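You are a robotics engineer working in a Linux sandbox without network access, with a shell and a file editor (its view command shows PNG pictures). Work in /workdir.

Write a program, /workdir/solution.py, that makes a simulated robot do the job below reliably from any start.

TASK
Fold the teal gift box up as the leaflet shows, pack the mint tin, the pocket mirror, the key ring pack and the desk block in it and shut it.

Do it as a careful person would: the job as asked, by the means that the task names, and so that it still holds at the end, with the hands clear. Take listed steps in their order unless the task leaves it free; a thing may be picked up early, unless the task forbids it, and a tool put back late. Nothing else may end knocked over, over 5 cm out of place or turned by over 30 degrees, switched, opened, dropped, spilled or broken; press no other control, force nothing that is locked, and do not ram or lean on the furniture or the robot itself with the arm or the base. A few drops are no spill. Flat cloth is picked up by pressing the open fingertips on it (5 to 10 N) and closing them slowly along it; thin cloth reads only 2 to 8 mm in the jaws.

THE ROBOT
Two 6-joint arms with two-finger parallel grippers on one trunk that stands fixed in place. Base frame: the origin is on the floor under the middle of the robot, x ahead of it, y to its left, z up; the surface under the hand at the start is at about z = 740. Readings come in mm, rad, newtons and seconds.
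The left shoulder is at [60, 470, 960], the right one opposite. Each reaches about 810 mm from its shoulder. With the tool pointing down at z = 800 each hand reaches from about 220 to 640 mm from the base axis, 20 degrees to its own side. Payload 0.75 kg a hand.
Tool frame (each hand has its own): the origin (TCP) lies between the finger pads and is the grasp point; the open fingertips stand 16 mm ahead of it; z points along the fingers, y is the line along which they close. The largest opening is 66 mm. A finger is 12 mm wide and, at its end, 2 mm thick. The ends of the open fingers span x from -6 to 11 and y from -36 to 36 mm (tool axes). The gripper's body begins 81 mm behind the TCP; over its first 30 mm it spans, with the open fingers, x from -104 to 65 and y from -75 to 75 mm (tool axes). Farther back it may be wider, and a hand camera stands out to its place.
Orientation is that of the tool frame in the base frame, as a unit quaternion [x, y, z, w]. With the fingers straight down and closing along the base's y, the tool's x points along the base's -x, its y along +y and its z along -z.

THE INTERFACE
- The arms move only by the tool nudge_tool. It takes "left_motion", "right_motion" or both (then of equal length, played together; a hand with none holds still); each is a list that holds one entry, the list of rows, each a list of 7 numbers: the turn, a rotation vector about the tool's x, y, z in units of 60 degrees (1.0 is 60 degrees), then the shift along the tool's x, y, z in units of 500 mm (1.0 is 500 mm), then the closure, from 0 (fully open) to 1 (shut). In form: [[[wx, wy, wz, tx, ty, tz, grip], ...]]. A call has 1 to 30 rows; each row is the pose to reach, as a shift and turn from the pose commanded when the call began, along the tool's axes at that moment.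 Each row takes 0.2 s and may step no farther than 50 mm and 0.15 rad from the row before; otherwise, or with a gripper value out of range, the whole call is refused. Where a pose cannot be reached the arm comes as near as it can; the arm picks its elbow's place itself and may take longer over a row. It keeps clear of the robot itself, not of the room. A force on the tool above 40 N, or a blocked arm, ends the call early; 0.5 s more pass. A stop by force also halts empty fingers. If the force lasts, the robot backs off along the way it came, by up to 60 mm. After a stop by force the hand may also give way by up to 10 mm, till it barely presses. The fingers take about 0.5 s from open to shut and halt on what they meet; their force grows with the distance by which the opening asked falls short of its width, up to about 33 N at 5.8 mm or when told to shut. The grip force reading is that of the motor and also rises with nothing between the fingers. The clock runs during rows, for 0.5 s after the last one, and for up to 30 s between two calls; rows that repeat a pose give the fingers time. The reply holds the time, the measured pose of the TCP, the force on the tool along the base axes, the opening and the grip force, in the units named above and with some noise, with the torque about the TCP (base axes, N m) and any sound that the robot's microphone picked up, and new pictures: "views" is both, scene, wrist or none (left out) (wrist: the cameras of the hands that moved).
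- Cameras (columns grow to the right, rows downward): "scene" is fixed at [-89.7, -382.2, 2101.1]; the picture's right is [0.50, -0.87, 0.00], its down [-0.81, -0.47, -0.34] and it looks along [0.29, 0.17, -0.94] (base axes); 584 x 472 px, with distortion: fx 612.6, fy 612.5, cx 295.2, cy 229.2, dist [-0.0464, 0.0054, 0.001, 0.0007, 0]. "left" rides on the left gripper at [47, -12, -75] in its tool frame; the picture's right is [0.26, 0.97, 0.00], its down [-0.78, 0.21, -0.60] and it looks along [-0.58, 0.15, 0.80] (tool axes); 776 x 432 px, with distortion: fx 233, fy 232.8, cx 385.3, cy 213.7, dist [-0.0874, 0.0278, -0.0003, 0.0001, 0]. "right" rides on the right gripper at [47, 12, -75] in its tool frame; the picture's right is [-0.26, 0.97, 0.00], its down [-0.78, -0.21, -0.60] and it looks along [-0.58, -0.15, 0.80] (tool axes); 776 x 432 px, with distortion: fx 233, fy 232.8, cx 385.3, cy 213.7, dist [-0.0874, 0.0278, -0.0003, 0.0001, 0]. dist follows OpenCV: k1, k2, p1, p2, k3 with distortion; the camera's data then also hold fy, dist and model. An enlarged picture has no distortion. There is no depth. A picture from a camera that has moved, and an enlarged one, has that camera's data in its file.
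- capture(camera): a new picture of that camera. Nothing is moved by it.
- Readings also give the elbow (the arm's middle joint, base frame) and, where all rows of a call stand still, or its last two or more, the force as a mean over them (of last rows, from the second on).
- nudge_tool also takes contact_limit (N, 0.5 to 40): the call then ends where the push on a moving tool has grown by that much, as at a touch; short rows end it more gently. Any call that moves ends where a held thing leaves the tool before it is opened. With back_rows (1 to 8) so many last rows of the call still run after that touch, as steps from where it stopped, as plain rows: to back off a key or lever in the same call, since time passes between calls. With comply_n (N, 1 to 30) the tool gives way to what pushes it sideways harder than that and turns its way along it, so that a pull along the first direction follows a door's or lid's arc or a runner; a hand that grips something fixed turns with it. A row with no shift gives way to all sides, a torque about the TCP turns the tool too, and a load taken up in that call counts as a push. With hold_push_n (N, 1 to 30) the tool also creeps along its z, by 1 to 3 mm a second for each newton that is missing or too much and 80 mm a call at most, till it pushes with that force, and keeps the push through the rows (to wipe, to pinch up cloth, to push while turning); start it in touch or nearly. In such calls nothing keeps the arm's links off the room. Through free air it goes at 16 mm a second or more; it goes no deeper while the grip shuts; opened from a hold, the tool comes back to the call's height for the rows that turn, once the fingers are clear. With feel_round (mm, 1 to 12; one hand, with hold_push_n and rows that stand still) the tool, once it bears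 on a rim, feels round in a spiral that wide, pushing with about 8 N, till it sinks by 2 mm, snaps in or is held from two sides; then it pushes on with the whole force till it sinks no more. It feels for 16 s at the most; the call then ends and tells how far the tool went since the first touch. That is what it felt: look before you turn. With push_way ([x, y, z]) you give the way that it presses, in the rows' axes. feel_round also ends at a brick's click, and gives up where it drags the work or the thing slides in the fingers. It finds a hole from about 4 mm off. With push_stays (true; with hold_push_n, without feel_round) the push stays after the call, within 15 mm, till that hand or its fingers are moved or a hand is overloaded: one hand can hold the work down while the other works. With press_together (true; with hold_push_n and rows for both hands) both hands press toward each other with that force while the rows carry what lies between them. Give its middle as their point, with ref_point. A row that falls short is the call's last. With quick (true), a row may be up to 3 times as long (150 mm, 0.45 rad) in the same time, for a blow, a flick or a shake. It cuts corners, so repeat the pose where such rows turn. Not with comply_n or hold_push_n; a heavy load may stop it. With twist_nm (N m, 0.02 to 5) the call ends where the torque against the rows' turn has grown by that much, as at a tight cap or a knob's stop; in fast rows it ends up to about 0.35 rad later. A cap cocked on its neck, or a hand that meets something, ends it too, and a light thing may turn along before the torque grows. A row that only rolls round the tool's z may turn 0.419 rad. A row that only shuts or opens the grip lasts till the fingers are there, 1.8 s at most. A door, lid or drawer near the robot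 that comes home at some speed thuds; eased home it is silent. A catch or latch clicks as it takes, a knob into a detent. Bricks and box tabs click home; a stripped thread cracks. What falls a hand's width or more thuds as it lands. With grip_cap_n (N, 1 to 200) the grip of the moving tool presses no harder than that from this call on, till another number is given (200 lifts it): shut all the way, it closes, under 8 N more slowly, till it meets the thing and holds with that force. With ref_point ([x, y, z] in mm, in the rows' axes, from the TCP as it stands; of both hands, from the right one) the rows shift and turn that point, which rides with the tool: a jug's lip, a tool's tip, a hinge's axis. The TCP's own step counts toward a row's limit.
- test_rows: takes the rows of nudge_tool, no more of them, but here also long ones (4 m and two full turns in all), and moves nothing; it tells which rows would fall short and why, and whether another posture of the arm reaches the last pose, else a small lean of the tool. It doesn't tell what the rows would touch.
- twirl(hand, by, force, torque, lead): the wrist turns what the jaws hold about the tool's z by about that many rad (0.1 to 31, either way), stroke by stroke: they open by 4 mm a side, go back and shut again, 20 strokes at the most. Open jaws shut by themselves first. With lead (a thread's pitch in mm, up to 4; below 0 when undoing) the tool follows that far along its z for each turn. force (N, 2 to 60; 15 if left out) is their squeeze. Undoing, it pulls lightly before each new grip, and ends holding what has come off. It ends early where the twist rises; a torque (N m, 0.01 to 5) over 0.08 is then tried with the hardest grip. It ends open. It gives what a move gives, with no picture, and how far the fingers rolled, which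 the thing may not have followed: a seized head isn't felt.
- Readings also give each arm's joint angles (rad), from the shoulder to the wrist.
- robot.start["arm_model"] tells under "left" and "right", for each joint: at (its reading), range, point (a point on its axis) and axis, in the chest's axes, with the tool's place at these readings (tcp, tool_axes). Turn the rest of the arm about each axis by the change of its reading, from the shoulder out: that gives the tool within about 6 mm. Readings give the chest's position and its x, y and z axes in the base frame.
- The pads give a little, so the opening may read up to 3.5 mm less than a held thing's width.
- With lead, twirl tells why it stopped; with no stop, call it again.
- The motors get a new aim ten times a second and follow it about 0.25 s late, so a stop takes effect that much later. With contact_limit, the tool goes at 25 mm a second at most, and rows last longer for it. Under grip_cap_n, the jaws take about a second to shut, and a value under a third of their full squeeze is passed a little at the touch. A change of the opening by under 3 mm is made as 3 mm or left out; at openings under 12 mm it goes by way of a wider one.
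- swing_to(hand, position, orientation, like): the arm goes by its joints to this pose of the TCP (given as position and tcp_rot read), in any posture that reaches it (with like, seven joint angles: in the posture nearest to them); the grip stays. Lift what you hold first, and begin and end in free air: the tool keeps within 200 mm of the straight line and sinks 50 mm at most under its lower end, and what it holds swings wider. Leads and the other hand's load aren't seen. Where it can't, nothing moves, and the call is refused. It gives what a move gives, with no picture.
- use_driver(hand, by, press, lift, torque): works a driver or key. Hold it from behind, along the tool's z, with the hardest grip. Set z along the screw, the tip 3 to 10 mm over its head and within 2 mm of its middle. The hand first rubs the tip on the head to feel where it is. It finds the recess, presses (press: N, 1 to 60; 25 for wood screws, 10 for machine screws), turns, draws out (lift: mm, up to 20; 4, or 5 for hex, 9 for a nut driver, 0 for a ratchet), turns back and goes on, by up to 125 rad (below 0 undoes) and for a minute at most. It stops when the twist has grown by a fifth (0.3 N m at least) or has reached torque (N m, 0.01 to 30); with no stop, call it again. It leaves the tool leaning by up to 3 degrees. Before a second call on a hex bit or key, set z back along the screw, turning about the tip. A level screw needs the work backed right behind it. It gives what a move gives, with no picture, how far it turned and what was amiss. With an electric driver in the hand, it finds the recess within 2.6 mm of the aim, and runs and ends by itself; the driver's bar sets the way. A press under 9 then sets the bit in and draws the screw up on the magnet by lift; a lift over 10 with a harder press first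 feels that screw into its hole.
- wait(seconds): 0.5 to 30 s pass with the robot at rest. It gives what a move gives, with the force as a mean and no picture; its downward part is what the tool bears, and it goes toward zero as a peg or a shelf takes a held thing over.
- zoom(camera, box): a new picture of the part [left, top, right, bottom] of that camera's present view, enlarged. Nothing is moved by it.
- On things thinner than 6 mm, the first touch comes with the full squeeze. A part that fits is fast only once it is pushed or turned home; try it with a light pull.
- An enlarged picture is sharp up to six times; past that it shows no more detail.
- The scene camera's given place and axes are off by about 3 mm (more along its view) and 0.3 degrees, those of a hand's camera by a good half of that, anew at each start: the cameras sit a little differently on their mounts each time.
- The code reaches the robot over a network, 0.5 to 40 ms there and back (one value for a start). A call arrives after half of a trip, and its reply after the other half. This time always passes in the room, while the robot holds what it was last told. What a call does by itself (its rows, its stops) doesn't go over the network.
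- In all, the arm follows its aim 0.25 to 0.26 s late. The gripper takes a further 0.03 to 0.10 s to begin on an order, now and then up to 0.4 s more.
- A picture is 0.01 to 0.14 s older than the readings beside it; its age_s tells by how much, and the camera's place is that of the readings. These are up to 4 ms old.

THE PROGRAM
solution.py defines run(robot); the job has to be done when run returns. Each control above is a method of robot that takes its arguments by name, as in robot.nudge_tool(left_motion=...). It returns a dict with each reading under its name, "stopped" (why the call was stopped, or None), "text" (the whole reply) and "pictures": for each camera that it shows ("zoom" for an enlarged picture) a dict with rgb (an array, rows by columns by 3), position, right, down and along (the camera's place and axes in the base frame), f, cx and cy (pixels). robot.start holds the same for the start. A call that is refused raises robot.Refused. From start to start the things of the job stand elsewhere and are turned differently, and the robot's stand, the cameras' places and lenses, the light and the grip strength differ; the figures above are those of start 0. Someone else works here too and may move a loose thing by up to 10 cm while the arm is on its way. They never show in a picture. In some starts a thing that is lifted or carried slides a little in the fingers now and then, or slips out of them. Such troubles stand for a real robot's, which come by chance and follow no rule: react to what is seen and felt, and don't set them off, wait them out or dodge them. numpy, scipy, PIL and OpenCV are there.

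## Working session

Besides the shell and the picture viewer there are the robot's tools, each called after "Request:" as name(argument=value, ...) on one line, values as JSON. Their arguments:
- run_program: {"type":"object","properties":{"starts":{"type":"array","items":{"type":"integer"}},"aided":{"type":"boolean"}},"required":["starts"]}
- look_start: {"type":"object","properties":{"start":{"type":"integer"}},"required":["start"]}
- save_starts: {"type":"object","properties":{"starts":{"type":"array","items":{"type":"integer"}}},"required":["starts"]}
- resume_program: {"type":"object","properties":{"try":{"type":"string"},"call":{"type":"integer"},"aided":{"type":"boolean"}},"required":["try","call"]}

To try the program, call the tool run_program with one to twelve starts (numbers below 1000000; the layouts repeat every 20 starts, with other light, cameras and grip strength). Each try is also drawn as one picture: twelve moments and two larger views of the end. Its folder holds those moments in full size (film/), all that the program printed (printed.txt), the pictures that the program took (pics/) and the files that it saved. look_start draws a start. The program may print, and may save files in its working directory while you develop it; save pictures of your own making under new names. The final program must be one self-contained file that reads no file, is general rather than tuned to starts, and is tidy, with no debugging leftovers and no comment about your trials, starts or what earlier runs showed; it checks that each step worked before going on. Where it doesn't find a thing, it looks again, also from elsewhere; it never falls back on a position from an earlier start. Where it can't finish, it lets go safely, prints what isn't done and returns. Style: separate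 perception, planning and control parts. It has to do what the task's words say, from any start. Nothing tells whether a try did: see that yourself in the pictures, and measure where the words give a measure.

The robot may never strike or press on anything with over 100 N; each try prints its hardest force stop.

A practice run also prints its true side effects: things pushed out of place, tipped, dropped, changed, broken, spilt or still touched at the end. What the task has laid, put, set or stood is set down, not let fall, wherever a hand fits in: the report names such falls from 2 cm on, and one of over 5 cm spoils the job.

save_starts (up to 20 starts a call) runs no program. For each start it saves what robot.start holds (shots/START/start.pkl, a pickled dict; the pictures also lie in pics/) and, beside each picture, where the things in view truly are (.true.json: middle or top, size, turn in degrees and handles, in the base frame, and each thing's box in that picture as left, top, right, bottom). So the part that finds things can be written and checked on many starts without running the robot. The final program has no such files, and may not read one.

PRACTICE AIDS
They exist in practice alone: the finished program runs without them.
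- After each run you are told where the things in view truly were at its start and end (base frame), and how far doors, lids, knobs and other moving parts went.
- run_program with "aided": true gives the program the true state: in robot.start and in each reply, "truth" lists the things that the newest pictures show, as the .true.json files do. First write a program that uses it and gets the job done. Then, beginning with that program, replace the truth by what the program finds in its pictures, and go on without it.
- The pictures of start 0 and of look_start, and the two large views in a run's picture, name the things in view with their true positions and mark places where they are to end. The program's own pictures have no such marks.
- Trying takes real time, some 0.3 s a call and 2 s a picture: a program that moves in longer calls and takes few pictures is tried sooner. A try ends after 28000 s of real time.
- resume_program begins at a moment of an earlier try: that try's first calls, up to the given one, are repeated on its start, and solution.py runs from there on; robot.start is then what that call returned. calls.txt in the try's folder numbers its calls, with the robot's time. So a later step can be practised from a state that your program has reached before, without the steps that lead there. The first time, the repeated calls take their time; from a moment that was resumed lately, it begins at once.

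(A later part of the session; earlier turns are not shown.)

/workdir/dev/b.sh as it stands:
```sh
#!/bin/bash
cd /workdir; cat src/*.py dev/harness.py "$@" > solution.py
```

```bash
cd /workdir; cat src/60_job.py
```

```text
# ============================================================================
# The job
# ============================================================================

class GiveUp(Exception):
    """A step could not be done."""


def attempts(count, complaint):
    yield from range(count)
    raise GiveUp(complaint)


# Where the box has to stand (x, y, yaw) so that the hands reach each part of the work.
FAR_SIDE = table_pose(340, -218, 178)
NEAR_SIDE = table_pose(388, -218, 174)
EARS = table_pose(370, -212, 180)
INNER_WALL = table_pose(338, -238, 180)
FRONT_WALL = table_pose(330, -205, 180)
LOCKING = table_pose(355, -140, 180)
FAR_WING = table_pose(385, -140, 168)
NEAR_WING = table_pose(405, -140, 180)
PACKING = table_pose(328, -124, 190)

LOCKED = {'front wall': 90.0, 'wall top': 88.0, 'inner wall': 92.0, 'left side': 88.0,
          'right side': 88.0, 'left front ear': 90.0, 'right front ear': 90.0}
DOUBLED = {**LOCKED, 'wall top': 60.0, 'inner wall': 120.0}
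LID_SETTINGS = [{'back wall': float(wall), 'lid': float(lid)} for wall in range(0, 91, 6)
                for lid in range(0, 97, 6) if 0.2 * wall - 4 < lid < 2.5 * wall + 13]


class Job:
    def __init__(self, robot):
        self.rig = Rig(robot)
        self.hands = self.rig.hands
        self.scene = View(robot.start['pictures']['scene'], camera_pose(robot.start['pictures']['scene']))
        self.scene_error = np.eye(4)
        self.box = Box(table_pose(350, -170, 175))
        self.setback = np.zeros(3)
        self.settled = {}

    def steps(self):
        return [('finding the blank', self.find_blank),
                ('folding the far side', self.fold_far_side),
                ('folding the near side', self.fold_near_side),
                ('folding the ears', self.fold_ears),
                ('raising the front wall', self.raise_front),
                ('locking the front wall', self.lock_front),
                ('creasing the wings and the flap', self.crease_lid_flaps),
                ('raising the back wall', self.raise_back),
                ('packing the items', self.pack),
                ('shutting the lid', self.shut)]

    # ---- seeing ----

    def scene_view(self, searches=(), margin=50):
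        """The scene camera's picture, enlarged about the box."""
        corners = np.vstack([apply(frames[name], panel.outline) for name, panel in PANELS.items()
                             for frames in sample_settings(self.box, searches)])
        pixels = self.scene.pixels(np.vstack([corners + margin * way for way in (X, -X, Y, -Y)]))
        size = np.array(self.scene.evidence.shape[::-1], float)
        low, high = np.clip([pixels.min(0), pixels.max(0)], 0, size)
        half = size / 2 * max(((high - low) / size).max(), 0.2)
        middle = np.clip((low + high) / 2, half, size - half)
        picture = self.rig.scene_picture([*(middle - half), *(middle + half)])
        return View(picture, self.scene_error @ camera_pose(picture))

    def hand_view(self, side):
        picture, mount = self.rig.hand_picture(side)
        hand = self.hands[side]
        return View(picture, hand.tool @ mount @ hand.mount, (1.5, 0.4))

    def look(self, side, *searches):
        """Find the box and its folds, as they lie to the given hand; return that hand's view."""
        views = [self.hand_view(side), self.scene_view(searches)]
        fit = track(self.box, views, searches)
        if fit.matches[0] < 15 or fit.matches[1] < 80:
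            self.search(self.scene_view(margin=600), 70, searches)
            raise Stopped('the box is not where it was')
        error = views[0].eye @ inv(fit.eyes[0])
        below = np.r_[self.hands[side].tool[:2, 3], TABLE]
        level = shifted(about(below, turn(UP, heading(error[:3, 0]))), (apply(error, below) - below) * [1, 1, 0])
        self.box = Box(level @ fit.box.frame, {**fit.box.angles, **self.settled})
        return views[0]

    def search(self, view, least, searches=()):
        """Look for the box all over the table; tell whether so many points of it were seen."""
        guess = Box(locate(self.box, [view], searches, reach=280, swing=60), self.box.angles)
        fit = track(guess, [view], searches)
        if fit.matches[0] >= least:
            self.box.frame = fit.box.frame
        return fit.matches[0] >= least

    # ---- moving ----

    def choose(self, side, options, steps_of):
        """Of several ways to do a thing, the reachable one that turns the wrist least."""
        hand, best = self.hands[side], None
        for option in options:
            steps = steps_of(option)
            joints, cost = hand.chain.posture(steps[0].tool), 0.0
            for step in steps:
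                if joints is not None:
                    joints = hand.chain.inverse(step.tool, joints)
                if joints is not None:
                    cost = max(cost, abs(joints[5]) + 0.3 * abs(joints[5] - hand.aim[5]))
            if joints is not None and (best is None or cost < best[0]):
                best = cost, option
        if best is None:
            raise Stopped(f'the {side} hand cannot reach its work')
        return best[1]

    def withdraw(self, side):
        """Let go after a stop and rise clear of the work."""
        hand = self.hands[side]
        start = hand.tool
        if start[2, 3] < TABLE + 85:
            opening = MAX_OPENING if hand.width > 1 else 0
            for step in (Step(shifted(start, 5 * UP), opening, rows=6),
                         Step(shifted(start, 45 * UP - 45 * start[:3, 2]))):
                with contextlib.suppress(Stopped):
                    self.rig.move(**{side: [step]})
        with contextlib.suppress(Stopped):
            self.rig.anchor(side)

    @contextlib.contextmanager
    def guard(self, *sides):
        """If a motion is stopped, take these hands off the work and go on after the block."""
        try:
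            yield
        except Stopped:
            for side in sides:
                self.withdraw(side)

    def park(self, side):
        if gap(self.hands[side].tool, parking_pose(side))[0] > 40:
            self.rig.travel(side, parking_pose(side))

    def hold_down(self, side, hold):
        self.rig.move(**{side: [hold.above(), hold.above(6)]})
        self.rig.touch_down(side, hold)
        self.rig.move(**{side: [hold.press(rows=2)]})
        return hold

    def stands_at(self, station, leeway=16):
        shift, swing = gap(self.box.frame, station)
        return shift < leeway and swing < leeway / 220

    def bring_to(self, station, leeway=16):
        if self.stands_at(station, leeway):
            return
        too_far = norm((self.box.crease('left side')[0] - SHOULDERS['right'])[:2]) > 580
        if self.box.angles['left side'] < 70:
            self.drag(station)
        elif self.box.lid_angle > 25:
            self.carry('left', 'front wall', station)
        elif too_far and self.box.angles['right side'] > 70:
            self.carry('right', 'right side', station)
        else:
            self.carry('right', 'left side', station)
        self.box.frame = station

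    def drag(self, goal):
        """Press both ends of the blank and slide it to a pose."""
        nearer = np.clip((self.box.point(0, -172)[0] + goal[0, 3]) / 2 - 345, -60, 45)
        plans = {'left': Slide('left', self.box.frame, goal, (nearer, -172)),
                 'right': Slide('right', self.box.frame, goal, (-65, 178))}
        for side, plan in plans.items():
            self.rig.travel(side, plan.above().tool, 0)
        self.rig.move(**{side: plan.touch() for side, plan in plans.items()})
        before = {side: self.hands[side].tool for side in plans}
        self.rig.move(pace=18, **{side: plan.draw() for side, plan in plans.items()})
        for side, plan in plans.items():
            plan.make_up((self.hands[side].tool - before[side])[:3, 3])
        self.rig.move(pace=18, **{side: plan.finish() for side, plan in plans.items()})
        self.park('left')

    def carry(self, side, wall, goal):
        """Shift and turn the box by a standing wall."""
        def plan_for(sign):
            return Carry(self.box, wall, goal, sign)

        sign = self.choose(side, (1, -1), lambda sign: plan_for(sign).take() + plan_for(sign).draw())
        self.rig.travel(side, Carry.over(plan_for(sign).grasp), 44, height=90)
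        self.look(side)
        plan = plan_for(sign)
        self.rig.move(**{side: [Step(plan.over(plan.grasp))] + plan.take()}, grip_cap_n=20)
        self.rig.move(**{side: plan.draw()}, pace=16)
        self.rig.move(**{side: plan.leave()})

    # ---- the blank ----

    def find_blank(self):
        """Find the flat blank, and learn from it how far off the arms' readings are."""
        view = self.scene
        for _ in attempts(3, 'the blank is not found'):
            if self.search(view, 150):
                break
            for side in self.hands:
                self.park(side)
            view = self.scene_view(margin=600)
        sightings = []
        for side, other in (('right', 'left'), ('left', 'right')):
            self.park(other)
            self.learn_arm(side, sightings)
        self.setback = Y * np.clip(self.box.frame[1, 3] + 235, -20, 0)

    def clear_of_tray(self, station):
        """Where the blank lay far to the right, the tray may stand close by."""
        return shifted(station, self.setback)

    def learn_arm(self, side, sightings):
        hand, seen = self.hands[side], 0
        for _ in attempts(2, f'the {side} camera does not see the blank'):
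            for goal in calibration_poses(side, self.box):
                with self.guard(side):
                    self.rig.travel(side, goal, MAX_OPENING, height=0)
                    seen += self.add_sighting(hand, sightings)
            if seen >= 4:
                return

    def add_sighting(self, hand, sightings):
        self.box = track(self.box, [self.scene_view()], []).box
        picture, mount = self.rig.hand_picture(hand.side)
        found = sight_blank(self.box, View(picture, hand.tool @ mount @ hand.mount, (15, 4)))
        if found is None:
            return False
        sightings.append(Sighting(hand.side, hand.joints, mount, inv(self.scene_error) @ found[0], found[1]))
        chains = {side: arm.chain for side, arm in self.hands.items()}
        arms, scene_error = calibrate(chains, sightings, self.box.point(0, 90))
        for side, arm in self.hands.items():
            arm.offsets, arm.mount = arms[side]
        self.box.frame = scene_error @ inv(self.scene_error) @ self.box.frame
        self.scene_error = scene_error
        return True

    # ---- flaps ----

    def fold_flap(self, names, goal, station, searches, along=0.0, roll=48):
        """Fold a flap up from the table stroke by stroke, until it stays at the goal angle."""
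        def stroke_for(sign):
            return FlapStroke(self.box, names, along, sign)

        deepest, creased = overfold(goal + 7), False
        for attempt in attempts(14, f'the {names[-1]} does not come up'):
            with self.guard('right', 'left'):
                self.bring_to(station)
                sign = self.choose('right', (1, -1), lambda sign: [
                    stroke_for(sign).step(2, part, CARD) for part in (0, 25, roll)])
                self.rig.travel('right', stroke_for(sign).above(75).tool, MAX_OPENING, height=90)
                self.look('right', *searches if attempt else ())
                stroke = stroke_for(sign)
                if stroke.angle >= goal:
                    return
                if not self.stands_at(station, 24):
                    continue
                if stroke.angle < 27:
                    creased |= self.pry(FlapStroke(self.box, names[-1:], along, sign), creased)
                elif stroke.angle < 66:
                    self.pinch_and_roll(stroke, roll, 6 * (len(names) - 1))
                    roll = min(roll + 4, 48)
                else:
                    self.fold_over(FoldOver(self.box, names, along, sign), deepest)
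                    deepest = min(deepest + 4, 168)

    def approach_flap(self, stroke):
        self.rig.move(right=[stroke.above(60), stroke.above(10), stroke.above(10)])
        self.rig.trim('right')
        self.rig.touch_down('right', stroke)

    def pry(self, stroke, creased):
        """Lift a flap by its edge, gently while it has no crease; tell whether it has one now."""
        self.approach_flap(stroke)
        self.rig.move(right=stroke.take_edge() + stroke.lift(stroke.LEVEL, 3, 2), grip_cap_n=10)
        stroke.press -= max(norm(self.hands['right'].force) - 27, 0)
        if creased:
            stages = (3, 20, 3, 17, 0), (20, 47, 2, 20, 6)
        else:
            stages = (3, 10, 1.5, 17, 3), (10, 17, 1, 18, 3), (17, 47, 1.2, 19, 6)
        for start, end, per_row, squeeze, pause in stages:
            self.rig.move(right=stroke.lift(start, end, per_row), pace=45, grip_cap_n=squeeze)
            if stroke.angle < 10 and self.hands['right'].squeeze < 3:
                break
            if pause:
                self.rig.wait(pause)
        self.rig.move(right=stroke.let_down(end), pace=45)
        return end > 17

    def pinch_and_roll(self, stroke, roll, slack):
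        self.approach_flap(stroke)
        self.rig.move(right=stroke.pinch(20), grip_cap_n=200)
        self.rig.move(right=stroke.roll_over(roll), pace=45)
        self.rig.wait(8)
        self.rig.move(right=stroke.roll_back(roll, springback(90 + roll) - 88 - slack), pace=45)

    def fold_over(self, stroke, angle):
        self.rig.move(right=[stroke.above(70), stroke.above(56, rows=2)])
        self.rig.trim('right')
        self.rig.move(right=[stroke.above(8)])
        self.rig.touch_down('right', stroke)
        self.rig.move(right=stroke.fold(angle), pace=45, grip_cap_n=200)
        self.rig.wait(8)
        self.rig.move(right=stroke.come_back(angle), pace=45)

    def fold_side(self, hand, station, along):
        ears = [{f'{hand} {end} ear': float(angle) for end in ('front', 'back')} for angle in range(-50, 3, 2)]
        self.fold_flap([hand + ' side'], 86, station, [angles_of(hand + ' side', 0, 104), ears], along)

    def fold_far_side(self):
        self.fold_side('left', self.clear_of_tray(FAR_SIDE), 0)

    def fold_near_side(self):
        self.fold_side('right', self.clear_of_tray(NEAR_SIDE), -65)

    def fold_ears(self):
        for name, goal in (('right front ear', 79), ('left front ear', 79),
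                           ('left back ear', 62), ('right back ear', 62)):
            self.fold_ear(name, goal)

    def fold_ear(self, name, goal):
        def stroke_for(sign):
            return EarStroke(self.box, name, sign)

        strokes = 0
        for _ in attempts(9, f'the {name} does not fold in'):
            with self.guard('right'):
                self.bring_to(self.clear_of_tray(EARS))
                sign = self.choose('right', (1, -1), lambda sign: stroke_for(sign).swing_in())
                stroke = stroke_for(sign)
< truncated lines 332-347 >
...is up, the inner wall may have been rolled over, or even locked."""
        angles = self.box.angles
        if angles['front wall'] < 30:
            shapes = [(wall, angles['wall top'], angles['inner wall']) for wall in range(0, 64, 3)]
        else:
            shapes = [(wall, top, inner) for wall in range(36, 67, 3)
                      for top, inner in ((11, 56), (15, 72), (35, 74))] + [(90, 84, 95)]
        self.look(side, [dict(zip(('front wall', 'wall top', 'inner wall'), shape)) for shape in shapes],
                  angles_of('left side', 72, 96), angles_of('right side', 72, 96))

    def get_under_front(self, station, along):
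        """Hold the base with the right hand and bring the left one down before the front wall."""
        self.bring_to(station)
        self.rig.travel('right', hold_from_behind(self.box).above().tool, 0, height=90)
        self.look_at_front('right')
        hold = self.hold_down('right', hold_from_behind(self.box))
        self.rig.travel('left', FrontWall(self.box, along).entry(90).tool, MAX_OPENING)
        self.look_at_front('left')
        plan = FrontWall(self.box, along)
        self.rig.move(left=[plan.entry(70), plan.entry(8), plan.entry(8)], grip_cap_n=200)
        self.rig.trim('left')
        return hold, plan

    def work_front(self, hold, steps, **options):
        """The left hand works while the right one braces the base against it."""
        braces = [hold.press(-0.5 * step.wrench[:3] * [1, 1, 0]) for step in steps]
        self.rig.move(left=steps, right=braces, **options)

    def raise_front(self):
        """Crease the inner wall, then the front wall, so that both stay part way up."""
        search = [{'wall top': 0.15 * angle, 'inner wall': 0.85 * angle} for angle in range(0, 111, 2)]
        self.fold_flap(['wall top', 'inner wall'], 58, INNER_WALL, [search], roll=34)
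        for _ in attempts(4, 'the front wall does not come up'):
            with self.guard('left', 'right'):
                hold, plan = self.get_under_front(FRONT_WALL, 0)
                self.work_front(hold, plan.scoop() + plan.raise_wall())
                self.rig.wait(6)
                self.work_front(hold, plan.lower_wall())
                self.rig.move(right=hold.leave())
                self.look_at_front('left')
            self.park('left')
            if self.box.angles['front wall'] > 30:
                return

    def lock_front(self):
        """Roll the inner wall over the ears and press its tabs home."""
        for _ in attempts(6, 'the tabs of the front wall do not click'):
            with self.guard('right', 'left'):
                self.double_front()
            if self.check_front() > 82:
                self.settled = LOCKED
                self.box.angles.update(LOCKED)
                return

    def check_front(self):
        with self.guard('left'):
            self.rig.travel('left', FrontWall(self.box, 70).overhead().tool, MAX_OPENING)
            self.look_at_front('left')
        self.park('left')
        return self.box.angles['front wall']

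    def double_front(self):
        hold, plan = self.get_under_front(LOCKING, 70)
        self.work_front(hold, plan.scoop() + plan.raise_wall() + plan.bend_in())
        self.rig.trim('left')
        self.work_front(hold, plan.roll_over())
        self.work_front(hold, plan.squeeze(20))
        self.rig.wait(6)
        height = 18
        if self.hands['left'].width < 12:
            self.rig.move(left=plan.squeeze(20), grip_cap_n=12)
            self.rig.move(right=hold.leave())
            height = self.press_tabs(plan)
            hold = hold_from_behind(self.box)
            self.rig.travel('right', hold.above().tool, height=110)
            self.hold_down('right', hold)
        self.rig.move(left=plan.leave(height))
        self.rig.move(right=hold.leave())

    def press_tabs(self, plan):
        """The left hand pinches both walls at one end; the right one presses the other end down.

        Returns the height at which the left fingertips end.
        """
        def ridge(force, **details):
            return press_ridge(self.box, aside, force, **details)

        right, aside, height, clicks = self.hands['right'], 0.0, 18, self.rig.clicks
        self.box.angles.update(DOUBLED)
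        self.rig.travel('right', ridge(0, height=44).tool, 0, height=110)
        self.look('right')
        for _ in range(4):
            self.rig.move(right=[ridge(0, height=8)] * 2)
            self.rig.trim('right')
            for forces in ((14, 14), (24, 32, 38, 38)):
                self.rig.move(right=[ridge(force) for force in forces])
                if right.miss[2] < -8:
                    break
            else:
                height = self.slide_down(plan, clicks)
                break
            aside -= 3 * np.sign(right.miss @ self.box.direction(Y))
            self.rig.move(right=[Step(shifted(right.tool, (10 - right.miss[2]) * UP), rows=5)])
        self.rig.move(right=[ridge(0, height=6, rows=5), ridge(0, height=44)])
        return height

    def slide_down(self, plan, clicks):
        """The left hand draws the pinched walls down, harder while no new click has been heard."""
        self.rig.move(left=plan.squeeze(15, 20))
        for height, force, pause in ((9, 28, 4), (7, 32, 8)):
            self.rig.move(left=plan.squeeze(height, force))
            if self.rig.clicks == clicks:
                self.rig.wait(pause)
            if self.rig.clicks > clicks:
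                break
        return height + self.hands['left'].miss[2]

    # ---- the back wall and the lid ----

    def crease_lid_flaps(self):
        """The wings must stand square to enter the box; the flap stays wider, so that it grips."""
        for name, goal, station, along, roll in (('left lid wing', 88, FAR_WING, 36, 48),
                                                 ('right lid wing', 88, NEAR_WING, -28, 48),
                                                 ('lid flap', 65, NEAR_WING, -12, 40)):
            self.fold_flap([name], goal, station, [angles_of(name, 0, 108)], along, roll)

    def gauge_lid(self):
        """Read the angles of the back wall and the lid from the scene camera alone."""
        fit = track(self.box, [self.scene_view([LID_SETTINGS])], [LID_SETTINGS])
        self.box.angles.update({name: fit.box.angles[name] for name in LID_SETTINGS[0]})

    def overlook(self, *searches):
        self.rig.travel('left', overlooking_pose(self.box), MAX_OPENING)
        return self.look('left', *searches)

    def raise_back(self):
        """With the left hand on the base: clear the back ears out of the way, then raise the back wall."""
        for attempt in attempts(6, 'the back wall does not come up'):
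            with self.guard('right', 'left'):
                self.bring_to(PACKING, 30 if attempt else 16)
                if not attempt:
                    self.park('right')
                self.overlook(*[LID_SETTINGS] if attempt else ())
                if self.box.angles['back wall'] > 34:
                    return
                hold = hold_from_front(self.box)
                self.rig.travel('left', hold.above().tool, 0)
                self.hold_down('left', hold)
                if self.box.lid_angle < 13:
                    for name in ('right back ear', 'left back ear'):
                        self.push_ear(name)
                    self.lift_lid()
                if self.box.lid_angle < 36:
                    self.raise_lid()
                self.push_back_wall()
                self.rig.move(left=hold.leave())

    def push_ear(self, name):
        for pushes in range(3):
            sign = self.choose('right', (1, -1), lambda sign: EarPush(self.box, name, sign).push())
            plan = EarPush(self.box, name, sign)
            self.rig.travel('right', plan.step(min(plan.start, 50), 70).tool, 0, height=90)
            self.look('right', angles_of(name, 30, 116))
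            if self.box.angles[name] > 88 or pushes == 2:
                return
            plan = EarPush(self.box, name, sign)
            self.rig.move(right=[plan.step(plan.start, 70)] + plan.push())
            self.rig.trim('right')
            self.rig.wait(5)
            self.rig.move(right=plan.leave())

    def lift_lid(self):
        sign = self.choose('right', (1, -1), lambda sign: LidLift(self.box, sign).up())
        self.rig.travel('right', Carry.over(LidLift(self.box, sign).flap.grasp), 44, height=90)
        self.look('right')
        plan = LidLift(self.box, sign)
        self.rig.move(right=[Step(Carry.over(plan.flap.grasp))] + plan.flap.take(), grip_cap_n=20)
        self.rig.move(right=plan.up())
        self.rig.wait(5)
        self.rig.move(right=plan.down())
        self.gauge_lid()
        if self.box.lid_angle < 13:
            raise Stopped('the lid has sunk back')

    @contextlib.contextmanager
    def behind_lid(self):
        """However the work on the lid ends, the right hand then backs away from it."""
        try:
            yield
        finally:
            self.rig.move(right=[Step(away_from_lid(self.box, self.hands['right'].aimed_tool))], pace=22)

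    def reachable_sweep(self, sweep_for, end):
        sign = self.choose('right', (1, -1), lambda sign: sweep_for(self.box, sign).sweep(
            self.box.lid_angle, end, stride=10))
        return sweep_for(self.box, sign)

    def raise_lid(self):
        plan = self.reachable_sweep(raising_sweep, 98)
        start = plan.enter()[0].tool
        self.rig.travel('right', shifted(start, -65 * start[:3, 2]), 0, height=180)
        with self.behind_lid():
            self.rig.move(right=plan.enter() + plan.sweep(plan.first, 98))
            self.rig.wait(7)
            self.rig.move(right=plan.sweep(98, 46, 3, stride=8) + [plan.at(42, 30)])
        self.gauge_lid()
        if self.box.lid_angle < 33:
            raise Stopped('the lid has sunk back')

    def push_back_wall(self):
        sign = self.choose('right', (1, -1), lambda sign: BackWallPush(self.box, sign).push())
        plan = BackWallPush(self.box, sign)
        self.rig.travel('right', plan.entry(120).tool, 0)
        with self.behind_lid():
            self.rig.move(right=plan.push())
            self.rig.wait(10)
            self.rig.move(right=plan.ease_off())

    # ---- packing ----

    def pack(self):
        sights, surveys = {}, 0
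        for _ in attempts(14, 'not all of the items are in the box'):
            with self.guard('left'):
                self.bring_to(PACKING, 40)
                inside = self.overlook(LID_SETTINGS)
                missing = [name for name in ITEMS if not self.is_packed(name, inside)]
                if not missing:
                    return
                if missing[0] not in sights:
                    sights = find_items([inside] + self.survey(wide=surveys > 0), (400, 90), 290)
                    surveys += 1
                self.transfer(missing[0], sights.pop(missing[0]))

    def survey(self, wide):
        views = []
        for goal in survey_poses(wide):
            self.rig.travel('left', goal, MAX_OPENING)
            views.append(self.hand_view('left'))
        return views

    def is_packed(self, name, view):
        sight = item_candidates([view], name, self.box.point(*ITEMS[name].slot), 14, 1.0)[0]
        return sight.score > FAINTLY_SEEN

    def transfer(self, name, sight):
        def plan_for(way):
            return Transfer(self.box, name, sight, *way)

        def key_steps(way):
            plan = plan_for(way)
            return [plan.hover()] + plan.take()[:1]

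        left, item = self.hands['left'], ITEMS[name]
        lean = 28 if item.slot[1] > 0 else 16
        way = self.choose('left', [(spin, lean) for spin in range(0, 360, item.spin)], key_steps)
        self.rig.travel('left', plan_for(way).hover().tool, MAX_OPENING, height=100)
        sight = find_item_near(self.hand_view('left'), name, sight)
        if sight.score < CLEARLY_SEEN:
            raise Stopped(f'the {name} is not where it was')
        plan = plan_for(way)
        self.rig.move(left=plan.descend())
        self.rig.trim('left')
        self.rig.move(left=plan.take(), grip_cap_n=9)
        if abs(left.width - item.width + 1) > 5:
            raise Stopped(f'the {name} is not in the fingers')
        self.rig.move(left=plan.lift(), loaded=True)
        self.rig.travel('left', plan.before_slot().tool, height=0, loaded=True)
        self.rig.move(left=plan.lower(), loaded=True)
        self.rig.trim('left')
        self.rig.move(left=plan.set_down())
        self.rig.move(left=plan.leave())

    # ---- shutting ----

    def shut(self):
        for _ in attempts(6, 'the lid does not stay shut'):
            with self.guard('left', 'right'):
                self.bring_to(PACKING, 40)
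                self.overlook(LID_SETTINGS)
                if self.box.lid_angle > 174:
                    break
                self.sweep_shut()
                self.rig.wait(5)
        for side in self.hands:
            self.park(side)

    def sweep_shut(self):
        front = FrontWall(self.box)
        self.rig.travel('left', front.backstop(70, 8).tool, 0)
        self.rig.move(left=[front.backstop(0, 8)] * 2)
        self.rig.trim('left')
        self.rig.move(left=[front.backstop()] * 2)
        lid = self.reachable_sweep(shutting_sweep, 180)
        self.rig.travel('right', away_from_lid(self.box, lid.enter()[0].tool), 0)
        with self.behind_lid():
            self.rig.move(right=lid.enter(), pace=22)
            for start, end in ((lid.first, 135), (135, 153), (153, 163)):
                if end > lid.first:
                    steps = lid.sweep(max(start, lid.first), end, stride=2.5)
                    self.rig.move(right=steps, left=[
                        front.backstop(force=step.wrench[:3] @ front.outward) for step in steps])
            self.rig.move(left=front.tuck())
            self.rig.move(right=[lid.at(168, rows=3), lid.at(172, rows=3)], left=front.guide_down())
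            self.rig.move(left=front.back_to_wall())
            self.rig.move(right=lid.sweep(172, 178))
            self.rig.move(right=[lid.at(180, 0, force, rows=4) for force in (10, 10, 24, 24)])
            self.rig.wait(10)
            self.rig.move(right=[lid.at(180, 3, 0, rows=4), lid.at(180, 20, 0, rows=4), lid.at(180, 60, 0)])
        self.rig.move(left=[front.backstop(0, 8), front.backstop(80, 8)])

    def let_go(self):
        for side in self.hands:
            with contextlib.suppress(self.rig.robot.Refused):
                self.withdraw(side)


def run(robot):
    job = Job(robot)
    steps = job.steps()
    for number, (_, step) in enumerate(steps):
        try:
            step()
        except (GiveUp, Stopped, robot.Refused) as reason:
            job.let_go()
            print(f'Stopped: {reason}. Not done:', ', '.join(name for name, _ in steps[number:]))
            return
    print('The box is folded, packed and shut.')
```

```bash
cd /workdir; dev/b.sh; for s in 1 9; do timeout 250 python3 dev/dry.py $s 2>&1 | tail -3; done; cat dev/harness.py
```

```text
1 sim 946 ['\n', 'DONE\n']
9 sim 947 ['\n', 'DONE\n']

# ---------------------------------------------------------------- dev harness
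import glob, os, pickle, time, traceback
cv2.setNumThreads(1)
np.set_printoptions(precision=1, suppress=True, linewidth=170)
_LOG = open('out.txt', 'w')
def log(*a): print(*a, file=_LOG, flush=True)
def V(v, p=1): return '[' + ' '.join('%.*f' % (p, x) for x in np.ravel(v)) + ']'
class Proxy:
    def __init__(s, robot): s.r = robot; s.start = robot.start; s.n = 0; s.t = robot.start['time_s']; s.truth = {}; s.Refused = getattr(robot, 'Refused', KeyError)
    def __getattr__(s, name):
        def call(**k):
            r = getattr(s.r, name)(**k); s.n += 1; s.t = r.get('time_s', s.t)
            if r.get('pictures'): s.truth.update({tname(t): t for t in r.get('truth') or []})
            t = [l[:130] for l in r.get('text', '').splitlines() if not l.startswith(('left_', 'right_', 'time_s', 'chest')) and len(l) > 3 and 'joints allow' not in l and 'stops so far' not in l and 'picture' not in l and '.png' not in l]
            if t and not r.get('pictures'): log('  TEXT', s.n, t)
            return r
        return call
def tname(t): return t['name'].replace('teal gift box', '').strip()
def short(n): return ''.join(w[0] for w in n.split())
def anc(n):
    p = PANELS[n].parent
    return [] if p in (None, 'base') else [p] + anc(p)
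def truth_box(box, T):
    box = Box(box.frame, box.angles)
    for n in FOLDS:
        if n in T: box.angles[n] = T[n]['now']
    if '' in T: box.frame = table_pose(*T['']['centre'][:2], T['']['yaw'])
    if 'lid' in T and 'back wall' not in T:
        d = apply(inv(box.frame), T['lid']['pivot']) - PANELS['back wall'].crease
        a = math.degrees(math.asin(np.clip(d[2] / 51.7, -1, 1))); box.angles['back wall'] = a if a < 55 else math.degrees(math.acos(np.clip(d[1] / 51.7, -1, 1)))
    x0 = np.r_[box.frame[:2, 3], heading(box.frame[:3, 0])]
    def res(x):
        b = Box(table_pose(*x), box.angles); F = b.panel_frames(); r = list((x - x0) * .001)
        if '' in T: r += list(x[:2] - T['']['centre'][:2]) + [wrap(x[2] - T['']['yaw'])]
        for n in ('left side', 'right side', 'front wall', 'back wall'):
            if n in T:
                p = PANELS[n]; ax = b.direction(np.cross(p.outward, UP)); d = np.array(T[n]['pivot']) - apply(b.frame, p.crease)
                r += list((d - ax * (d @ ax) * n.endswith('side'))[:2])
        return r
    box.frame = table_pose(*least_squares(res, x0, loss='soft_l1').x)
    return box
def xyz(F): return np.r_[F[:2, 3], heading(F[:3, 0]) % 360]
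def pack_view(v):
    p = dict(v.picture); p['rgb'] = cv2.imencode('.jpg', p['rgb'], [1, 97])[1]
    return p, v.eye, tuple(v.slack[[0, 3]])
_track = track
def track(box, views, searches):
    fit = _track(box, views, searches)
    if len(views) > 1: track.last = (box, views, searches, fit)
    return fit
_look = Job.look
def dev_look(self, side, *searches):
    R = self.rig.robot; R.truth = {}
    try: return _look(self, side, *searches)
    finally:
        box, views, searches, fit = track.last; tb = truth_box(self.box, R.truth); A = self.box.angles
        pickle.dump(dict(prior=(box.frame, box.angles), views=[pack_view(v) for v in views], searches=searches, truth=(tb.frame, tb.angles), seen=[n for n in R.truth if n in PANELS], side=side), open('look_%04d.pkl' % R.n, 'wb'))
        unk = [n for o in searches for n in o[0]]; d = xyz(self.box.frame) - xyz(tb.frame)
        txt = ' '.join('%s=%.0f%s' % (short(n), A[n], '(%.0f!)' % tb.angles[n] if abs(A[n] - tb.angles[n]) > 2.5 else '') for n in FOLDS if n in unk and abs(A[n]) + abs(tb.angles[n]) > 1 or abs(A[n] - tb.angles[n]) > 4)
        log('t%.0f c%d %s' % (R.t, R.n, side[0]), V(xyz(self.box.frame), 0), 'e' + V(d), 'z%.1f' % (fit.eyes[0] - views[0].eye)[2, 3], fit.matches, txt)
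Job.look = dev_look
_guard = Job.guard
@contextlib.contextmanager
def dev_guard(self, *sides):
    with _guard(self, *sides):
        try: yield
        except Stopped as e:
            log('  STOP c%d' % self.rig.robot.n, [f.name for f in traceback.extract_tb(e.__traceback__)][1:4], str(e)[:60]); raise
Job.guard = dev_guard
_send = Rig.send
_TR = open('trace.txt', 'w')
def dev_send(self, rows, **k):
    n0 = self.robot.n
    try: _send(self, rows, **k)
    finally:
        st = [f.name for f in traceback.extract_stack()[:-1] if f.name not in ('move', '<module>', 'run', 'dev_look', 'dev_move', 'w')][-2:]
        print('c%d' % self.robot.n, '/'.join(st), *['%s e%s F%s w%.1f s%.0f' % (s[0], V((h.tool - h.aimed_tool)[:3, 3]), V(h.force, 0), h.width, h.squeeze) for s, h in self.hands.items() if s in rows], file=_TR, flush=True)
Rig.send = dev_send
_hv = Job.hand_view
def dev_hand_view(self, side):
    v = _hv(self, side); R = self.rig.robot
    if traceback.extract_stack()[-2].name != 'look' or traceback.extract_stack()[-4].name == 'pack':
        pickle.dump(dict(view=pack_view(v), truth={n: R.truth[n] for n in R.truth if n in ITEMS}, box=self.box.frame, by=traceback.extract_stack()[-2].name), open('item_%04d.pkl' % R.n, 'wb'))
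    return v
Job.hand_view = dev_hand_view
def sight_text(n, s):
    t = _R.truth.get(n); sp = ITEMS[n].spin
    return '%s %.2f ' % (n[:4], s.score) + (V([s.x - t['centre'][0], s.y - t['centre'][1], (s.yaw - t['yaw'] + sp / 2) % sp - sp / 2], 0) if t else V(s[1:], 0))
_fi, _fn = find_items, find_item_near
def find_items(*a):
    F = _fi(*a); log('  c%d survey' % _R.n, *[sight_text(n, s) for n, s in F.items()]); return F
def find_item_near(view, name, *a, **k):
    s = _fn(view, name, *a, **k); log('  c%d near' % _R.n, sight_text(name, s)); return s
_ip = Job.is_packed
def dev_is_packed(self, name, view):
    x = _ip(self, name, view); s = item_candidates([view], name, self.box.point(*ITEMS[name].slot), 14, 1.0)[0]; t = _R.truth.get(name)
    print('   packed?', name[:4], '%.2f' % s.score, V(apply(inv(self.box.frame), [s.x, s.y, 0])[:2], 0), 'true', V(apply(inv(truth_box(self.box, _R.truth).frame), t['centre']), 0) if t else '', file=_LOG, end='\n' if name == list(ITEMS)[-1] else '')
    return x
Job.is_packed = dev_is_packed
_cal = calibrate
def calibrate(chains, S, c):
    arms, sc = _cal(chains, S, c); pickle.dump((S, c, {k: vars(v) for k, v in chains.items()}) if 0 else ([tuple(s) for s in S], c, {k: vars(v) for k, v in chains.items()}), open('cal.pkl', 'wb'))
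    E = np.array([(chains[s.side].forward(s.joints + arms[s.side][0]) @ s.mount @ arms[s.side][1] - sc @ s.eye)[:3, 3] for s in S])
    calibrate.text = 'cal n=%d ' % len(S) + ' '.join(k[0] + V(np.degrees(a[0])) + V(a[1][:3, 3]) for k, a in arms.items()) + ' scene' + V(apply(sc, c) - c) + ' res' + V(E.std(0))
    return arms, sc
def ckpt(job, name):
    R = job.rig.robot
    d = {k: v for k, v in vars(job).items() if k not in ('rig', 'hands', 'box', 'scene', 'sights')}
    H = {s: ({k: v for k, v in vars(h).items() if k != 'chain'}, vars(h.chain)) for s, h in job.hands.items()}
    pickle.dump(dict(job=d, hands=H, box=vars(job.box), t=R.t, n=R.n, scene=job.scene.picture, new=1), open(f'ck_{name}.pkl', 'wb')); log('CKPT', name, 'call', R.n, 't %.0f' % R.t, 'wall %.0f cpu %.0f' % (time.time() - T0, time.process_time()))
def load(job, d, R):
    job.settled = LOCKED if d['box']['angles']['front wall'] > 82 else {}; vars(job).update(d['job']); job.rig = Rig.__new__(Rig); job.rig.robot = R; job.rig.clicks = 0; job.rig.hands = job.hands = {}
    for s, (v, c) in d['hands'].items():
        h = job.hands[s] = Hand.__new__(Hand); vars(h).update(v); h.chain = Chain.__new__(Chain); vars(h.chain).update(c)
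    job.box = Box(None); vars(job.box).update(d['box']); job.box.angles.update(job.settled); R.n = d['n']; job.scene = View(d['scene'], camera_pose(d['scene'])); job.sights = {}
def begin(robot):
    global _R
    R = _R = Proxy(robot)
    if robot.start['time_s'] == 0: return Job(R), None
    for f in ([DRY] if 'DRY' in globals() else sorted(glob.glob('/workdir/runs/*/ck_*.pkl'))[::-1]):
        d = pickle.load(open(f, 'rb'))
        if 'new' in d and ('DRY' in globals() or abs(d['t'] - R.t) < 2.5 and all(np.allclose(d['hands'][s][0]['reading'][:3, 3], robot.start[s + '_position'], atol=.6) for s in ('left', 'right'))):
            job = Job.__new__(Job); load(job, d, R); log('resumed', f); return job, os.path.basename(f)[3:-4]
    raise RuntimeError('no checkpoint')
def stages(job): return [f for _, f in job.steps()]
def run(robot):
    global T0
    T0 = time.time(); job, done = begin(robot); S = stages(job); names = [f.__name__ for f in S]
    try:
        for f in S[names.index(done) + 1 if done in names else 0:]:
            f()
            if f.__name__ == 'find_blank': log(getattr(calibrate, 'text', ''))
            ckpt(job, f.__name__)
        log('DONE')
    except Exception as e:
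        log('FAILED', e if isinstance(e, GiveUp) else traceback.format_exc()[-700:])
        if 'DRY' in globals(): raise
    log('end wall %.0f' % (time.time() - T0))
```

Request:
run_program(starts=[1,3,9,0,2,5,8,11,12,14,16,18], aided=true)

```text
start 1: the program ran to its end; ended at 1850 s after 859 calls; force stops 2, the hardest at 46 N; side effects: none; picture: runs/067_start1/film.png
truly, at the start (base frame, mm): teal gift box middle [315.0, -196.0, 741.0], turned 167.0 degrees; mint tin middle [298.0, 160.0, 752.0], turned -87.0 degrees; teal gift box inside top [315.0, -198.0, 743.0], turned 167.0 degrees; pocket mirror middle [402.0, 80.0, 752.0], turned -70.0 degrees; key ring pack middle [400.0, 162.0, 752.0], turned -93.0 degrees; desk block middle [298.0, 80.0, 752.0], turned -94.0 degrees; order tray middle [350.0, 120.0, 744.0], turned -90.0 degrees; teal gift box left side middle [434.0, -223.0, 741.0], turned to 0.0 degrees (shut 90.0, open 0.0); teal gift box front wall middle [344.0, -72.0, 741.0], turned to -0.0 degrees (shut 90.0, open 0.0); teal gift box left front ear middle [462.0, -99.0, 741.0], turned to -0.0 degrees (shut 90.0, open 0.0); teal gift box inner wall middle [356.0, -18.0, 741.0], turned to 0.0 degrees (shut 90.0, open 0.0); teal gift box wall top middle [350.0, -45.0, 741.0], turned to -0.0 degrees (shut 90.0, open 0.0); gift box leaflet middle [620.0, -191.0, 873.0], turned -89.0 degrees; teal gift box back wall middle [287.0, -320.0, 741.0], turned to -0.0 degrees (shut 90.0, open 0.0); teal gift box left back ear middle [405.0, -346.0, 741.0], turned to 0.0 degrees (shut 90.0, open 0.0); teal gift box right side middle [197.0, -169.0, 741.0], turned to 0.0 degrees (shut 90.0, open 0.0)
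truly, at the end (base frame, mm): teal gift box middle [359.0, -147.0, 741.0], turned -169.0 degrees; mint tin middle [388.0, -84.0, 751.0], turned -168.0 degrees; teal gift box inside top [360.0, -149.0, 743.0], turned -169.0 degrees; pocket mirror middle [397.0, -163.0, 751.0], turned -90.0 degrees; key ring pack middle [311.0, -110.0, 751.0], turned -169.0 degrees; desk block middle [326.0, -181.0, 751.0], turned -79.0 degrees; teal gift box wall top middle [341.0, -50.0, 792.0], turned to 85.8 degrees (shut 90.0, open 0.0); teal gift box front wall middle [340.0, -47.0, 767.0], turned to 89.4 degrees (shut 90.0, open 0.0); teal gift box inner wall middle [341.0, -54.0, 767.0], turned to 93.4 degrees (shut 90.0, open 0.0); order tray middle [351.0, 123.0, 744.0], turned -90.0 degrees; teal gift box right side middle [264.0, -165.0, 767.0], turned to 89.4 degrees (shut 90.0, open 0.0); teal gift box left side middle [454.0, -129.0, 767.0], turned to 89.2 degrees (shut 90.0, open 0.0); teal gift box lid middle [378.0, -246.0, 873.0], turned to 55.4 degrees (shut 90.0, open 0.0); teal gift box back wall middle [381.0, -262.0, 762.0], turned to 53.4 degrees (shut 90.0, open 0.0); teal gift box lid flap middle [369.0, -196.0, 969.0], turned to 57.9 degrees (shut 90.0, open 0.0); teal gift box right lid wing middle [286.0, -243.0, 870.0], turned to 94.1 degrees (shut 90.0, open 0.0)
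truly, parts that move: teal gift box left side turns from 90 (shut) to 0 (open) degrees: 0 at the start, 0 to 154.3 on the way, 89.2 at the end; teal gift box front wall turns from 90 (shut) to 0 (open) degrees: -0 at the start, -0.1 to 90.7 on the way, 89.4 at the end; teal gift box left front ear turns from 90 (shut) to 0 (open) degrees: -0 at the start, -56.6 to 137.8 on the way, 89.6 at the end; teal gift box inner wall turns from 90 (shut) to 0 (open) degrees: 0 at the start, 0 to 124.3 on the way, 93.4 at the end; teal gift box wall top turns from 90 (shut) to 0 (open) degrees: -0 at the start, -0.1 to 93.6 on the way, 85.8 at the end; teal gift box back wall turns from 90 (shut) to 0 (open) degrees: -0 at the start, -1 to 90.9 on the way, 53.4 at the end; teal gift box left back ear turns from 90 (shut) to 0 (open) degrees: 0 at the start, -56.6 to 167.2 on the way, 95.6 at the end; teal gift box right side turns from 90 (shut) to 0 (open) degrees: 0 at the start, 0 to 149.8 on the way, 89.4 at the end

start 3: the program ran to its end; ended at 1762 s after 836 calls; force stops 1, the hardest at 50 N; side effects: none; picture: runs/067_start3/film.png
truly, at the start (base frame, mm): teal gift box middle [319.0, -169.0, 741.0], turned 170.0 degrees; mint tin middle [349.0, 263.0, 752.0], turned -100.0 degrees; teal gift box inside top [318.0, -171.0, 743.0], turned 170.0 degrees; pocket mirror middle [431.0, 161.0, 752.0], turned -83.0 degrees; key ring pack middle [448.0, 241.0, 752.0], turned -106.0 degrees; desk block middle [330.0, 185.0, 752.0], turned -107.0 degrees; teal gift box front wall middle [340.0, -44.0, 741.0], turned to -0.0 degrees (shut 90.0, open 0.0); teal gift box wall top middle [345.0, -16.0, 741.0], turned to -0.0 degrees (shut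 90.0, open 0.0); teal gift box inner wall middle [349.0, 11.0, 741.0], turned to 0.0 degrees (shut 90.0, open 0.0); teal gift box left front ear middle [460.0, -64.0, 741.0], turned to -0.0 degrees (shut 90.0, open 0.0); teal gift box right front ear middle [220.0, -23.0, 741.0], turned to -0.0 degrees (shut 90.0, open 0.0); teal gift box left side middle [439.0, -189.0, 741.0], turned to 0.0 degrees (shut 90.0, open 0.0); teal gift box right side middle [199.0, -149.0, 741.0], turned to 0.0 degrees (shut 90.0, open 0.0); order tray middle [390.0, 212.0, 744.0], turned -103.0 degrees; teal gift box back wall middle [297.0, -294.0, 741.0], turned to -0.0 degrees (shut 90.0, open 0.0); gift box leaflet middle [619.0, -211.0, 873.0], turned -88.0 degrees
truly, at the end (base frame, mm): teal gift box middle [360.0, -168.0, 741.0], turned -165.0 degrees; mint tin middle [386.0, -103.0, 751.0], turned -164.0 degrees; teal gift box inside top [361.0, -169.0, 743.0], turned -165.0 degrees; pocket mirror middle [400.0, -182.0, 751.0], turned -128.0 degrees; key ring pack middle [313.0, -133.0, 751.0], turned -165.0 degrees; desk block middle [328.0, -203.0, 751.0], turned -75.0 degrees; teal gift box wall top middle [335.0, -73.0, 792.0], turned to 88.9 degrees (shut 90.0, open 0.0); teal gift box front wall middle [334.0, -69.0, 767.0], turned to 89.4 degrees (shut 90.0, open 0.0); teal gift box left side middle [454.0, -143.0, 767.0], turned to 89.5 degrees (shut 90.0, open 0.0); teal gift box right side middle [267.0, -193.0, 767.0], turned to 89.6 degrees (shut 90.0, open 0.0); teal gift box lid middle [388.0, -270.0, 875.0], turned to 52.5 degrees (shut 90.0, open 0.0); teal gift box back wall middle [391.0, -280.0, 762.0], turned to 52.9 degrees (shut 90.0, open 0.0);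 order tray middle [391.0, 209.0, 744.0], turned -104.0 degrees; teal gift box right lid wing middle [296.0, -274.0, 873.0], turned to 96.3 degrees (shut 90.0, open 0.0); teal gift box right back ear middle [320.0, -281.0, 767.0], turned to 89.6 degrees (shut 90.0, open 0.0); teal gift box left lid wing middle [471.0, -227.0, 873.0], turned to 91.9 degrees (shut 90.0, open 0.0)
truly, parts that move: teal gift box front wall turns from 90 (shut) to 0 (open) degrees: -0 at the start, -0.1 to 91 on the way, 89.4 at the end; teal gift box wall top turns from 90 (shut) to 0 (open) degrees: -0 at the start, -0.2 to 94.9 on the way, 88.9 at the end; teal gift box inner wall turns from 90 (shut) to 0 (open) degrees: 0 at the start, 0 to 123.1 on the way, 90.3 at the end; teal gift box left front ear turns from 90 (shut) to 0 (open) degrees: -0 at the start, -46 to 138.2 on the way, 89.6 at the end; teal gift box right front ear turns from 90 (shut) to 0 (open) degrees: -0 at the start, -29.3 to 145.9 on the way, 89.6 at the end; teal gift box left side turns from 90 (shut) to 0 (open) degrees: 0 at the start, 0 to 151.2 on the way, 89.5 at the end; teal gift box right side turns from 90 (shut) to 0 (open) degrees: 0 at the start, 0 to 147 on the way, 89.6 at the end; teal gift box back wall turns from 90 (shut) to 0 (open) degrees: -0 at the start, -1.2 to 90.9 on the way, 52.9 at the end

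start 9: the program ran to its end; ended at 1477 s after 741 calls; force stops 1, the hardest at 40 N; side effects: none; picture: runs/067_start9/film.png
truly, at the start (base frame, mm): teal gift box middle [290.0, -250.0, 741.0], turned -162.0 degrees; mint tin middle [298.0, 160.0, 752.0], turned -87.0 degrees; teal gift box inside top [290.0, -251.0, 743.0], turned -162.0 degrees; pocket mirror middle [402.0, 80.0, 752.0], turned -70.0 degrees; key ring pack middle [400.0, 162.0, 752.0], turned -93.0 degrees; desk block middle [298.0, 80.0, 752.0], turned -94.0 degrees; teal gift box left side middle [406.0, -213.0, 741.0], turned to 0.0 degrees (shut 90.0, open 0.0); teal gift box left front ear middle [367.0, -92.0, 741.0], turned to -0.0 degrees (shut 90.0, open 0.0); teal gift box front wall middle [251.0, -129.0, 741.0], turned to -0.0 degrees (shut 90.0, open 0.0); teal gift box left back ear middle [444.0, -334.0, 741.0], turned to 0.0 degrees (shut 90.0, open 0.0); order tray middle [350.0, 120.0, 744.0], turned -90.0 degrees; teal gift box wall top middle [243.0, -102.0, 741.0], turned to -0.0 degrees (shut 90.0, open 0.0); teal gift box back wall middle [328.0, -371.0, 741.0], turned to -0.0 degrees (shut 90.0, open 0.0); gift box leaflet middle [642.0, -272.0, 873.0], turned -97.0 degrees; teal gift box inner wall middle [235.0, -75.0, 741.0], turned to 0.0 degrees (shut 90.0, open 0.0); teal gift box right side middle [174.0, -286.0, 741.0], turned to 0.0 degrees (shut 90.0, open 0.0)
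truly, at the end (base frame, mm): teal gift box middle [330.0, -118.0, 741.0], turned -170.0 degrees; teal gift box inside top [330.0, -120.0, 743.0], turned -170.0 degrees; teal gift box right back ear middle [278.0, -222.0, 767.0], turned to 98.9 degrees (shut 90.0, open 0.0); teal gift box back wall middle [348.0, -219.0, 767.0], turned to 88.7 degrees (shut 90.0, open 0.0); white printed t-shirt middle [436.0, 416.0, 764.0], its own corners (two of the hem, then the upper outer ends) [[429.0, 445.0, 741.0], [417.0, 423.0, 741.0], [459.0, 366.0, 741.0], [356.0, 432.0, 747.0]], the middle of its top edge [497.0, 416.0, 750.0], 23% lying open; teal gift box lid middle [331.0, -124.0, 788.0], turned to 93.2 degrees (shut 90.0, open 0.0); teal gift box right lid wing middle [242.0, -137.0, 768.0], turned to 95.7 degrees (shut 90.0, open 0.0); teal gift box right side middle [235.0, -135.0, 767.0], turned to 89.8 degrees (shut 90.0, open 0.0); order tray middle [355.0, 119.0, 744.0], turned -89.0 degrees; teal gift box left lid wing middle [419.0, -106.0, 768.0], turned to 95.2 degrees (shut 90.0, open 0.0); teal gift box left side middle [425.0, -101.0, 767.0], turned to 89.8 degrees (shut 90.0, open 0.0); teal gift box wall top middle [313.0, -21.0, 791.0], turned to 91.9 degrees (shut 90.0, open 0.0); teal gift box right front ear middle [247.0, -33.0, 767.0], turned to 89.6 degrees (shut 90.0, open 0.0); teal gift box lid flap middle [314.0, -29.0, 764.0], turned to 86.8 degrees (shut 90.0, open 0.0); teal gift box inner wall middle [314.0, -25.0, 767.0], turned to 87.3 degrees (shut 90.0, open 0.0); gift box leaflet middle [643.0, -272.0, 873.0], turned -97.0 degrees
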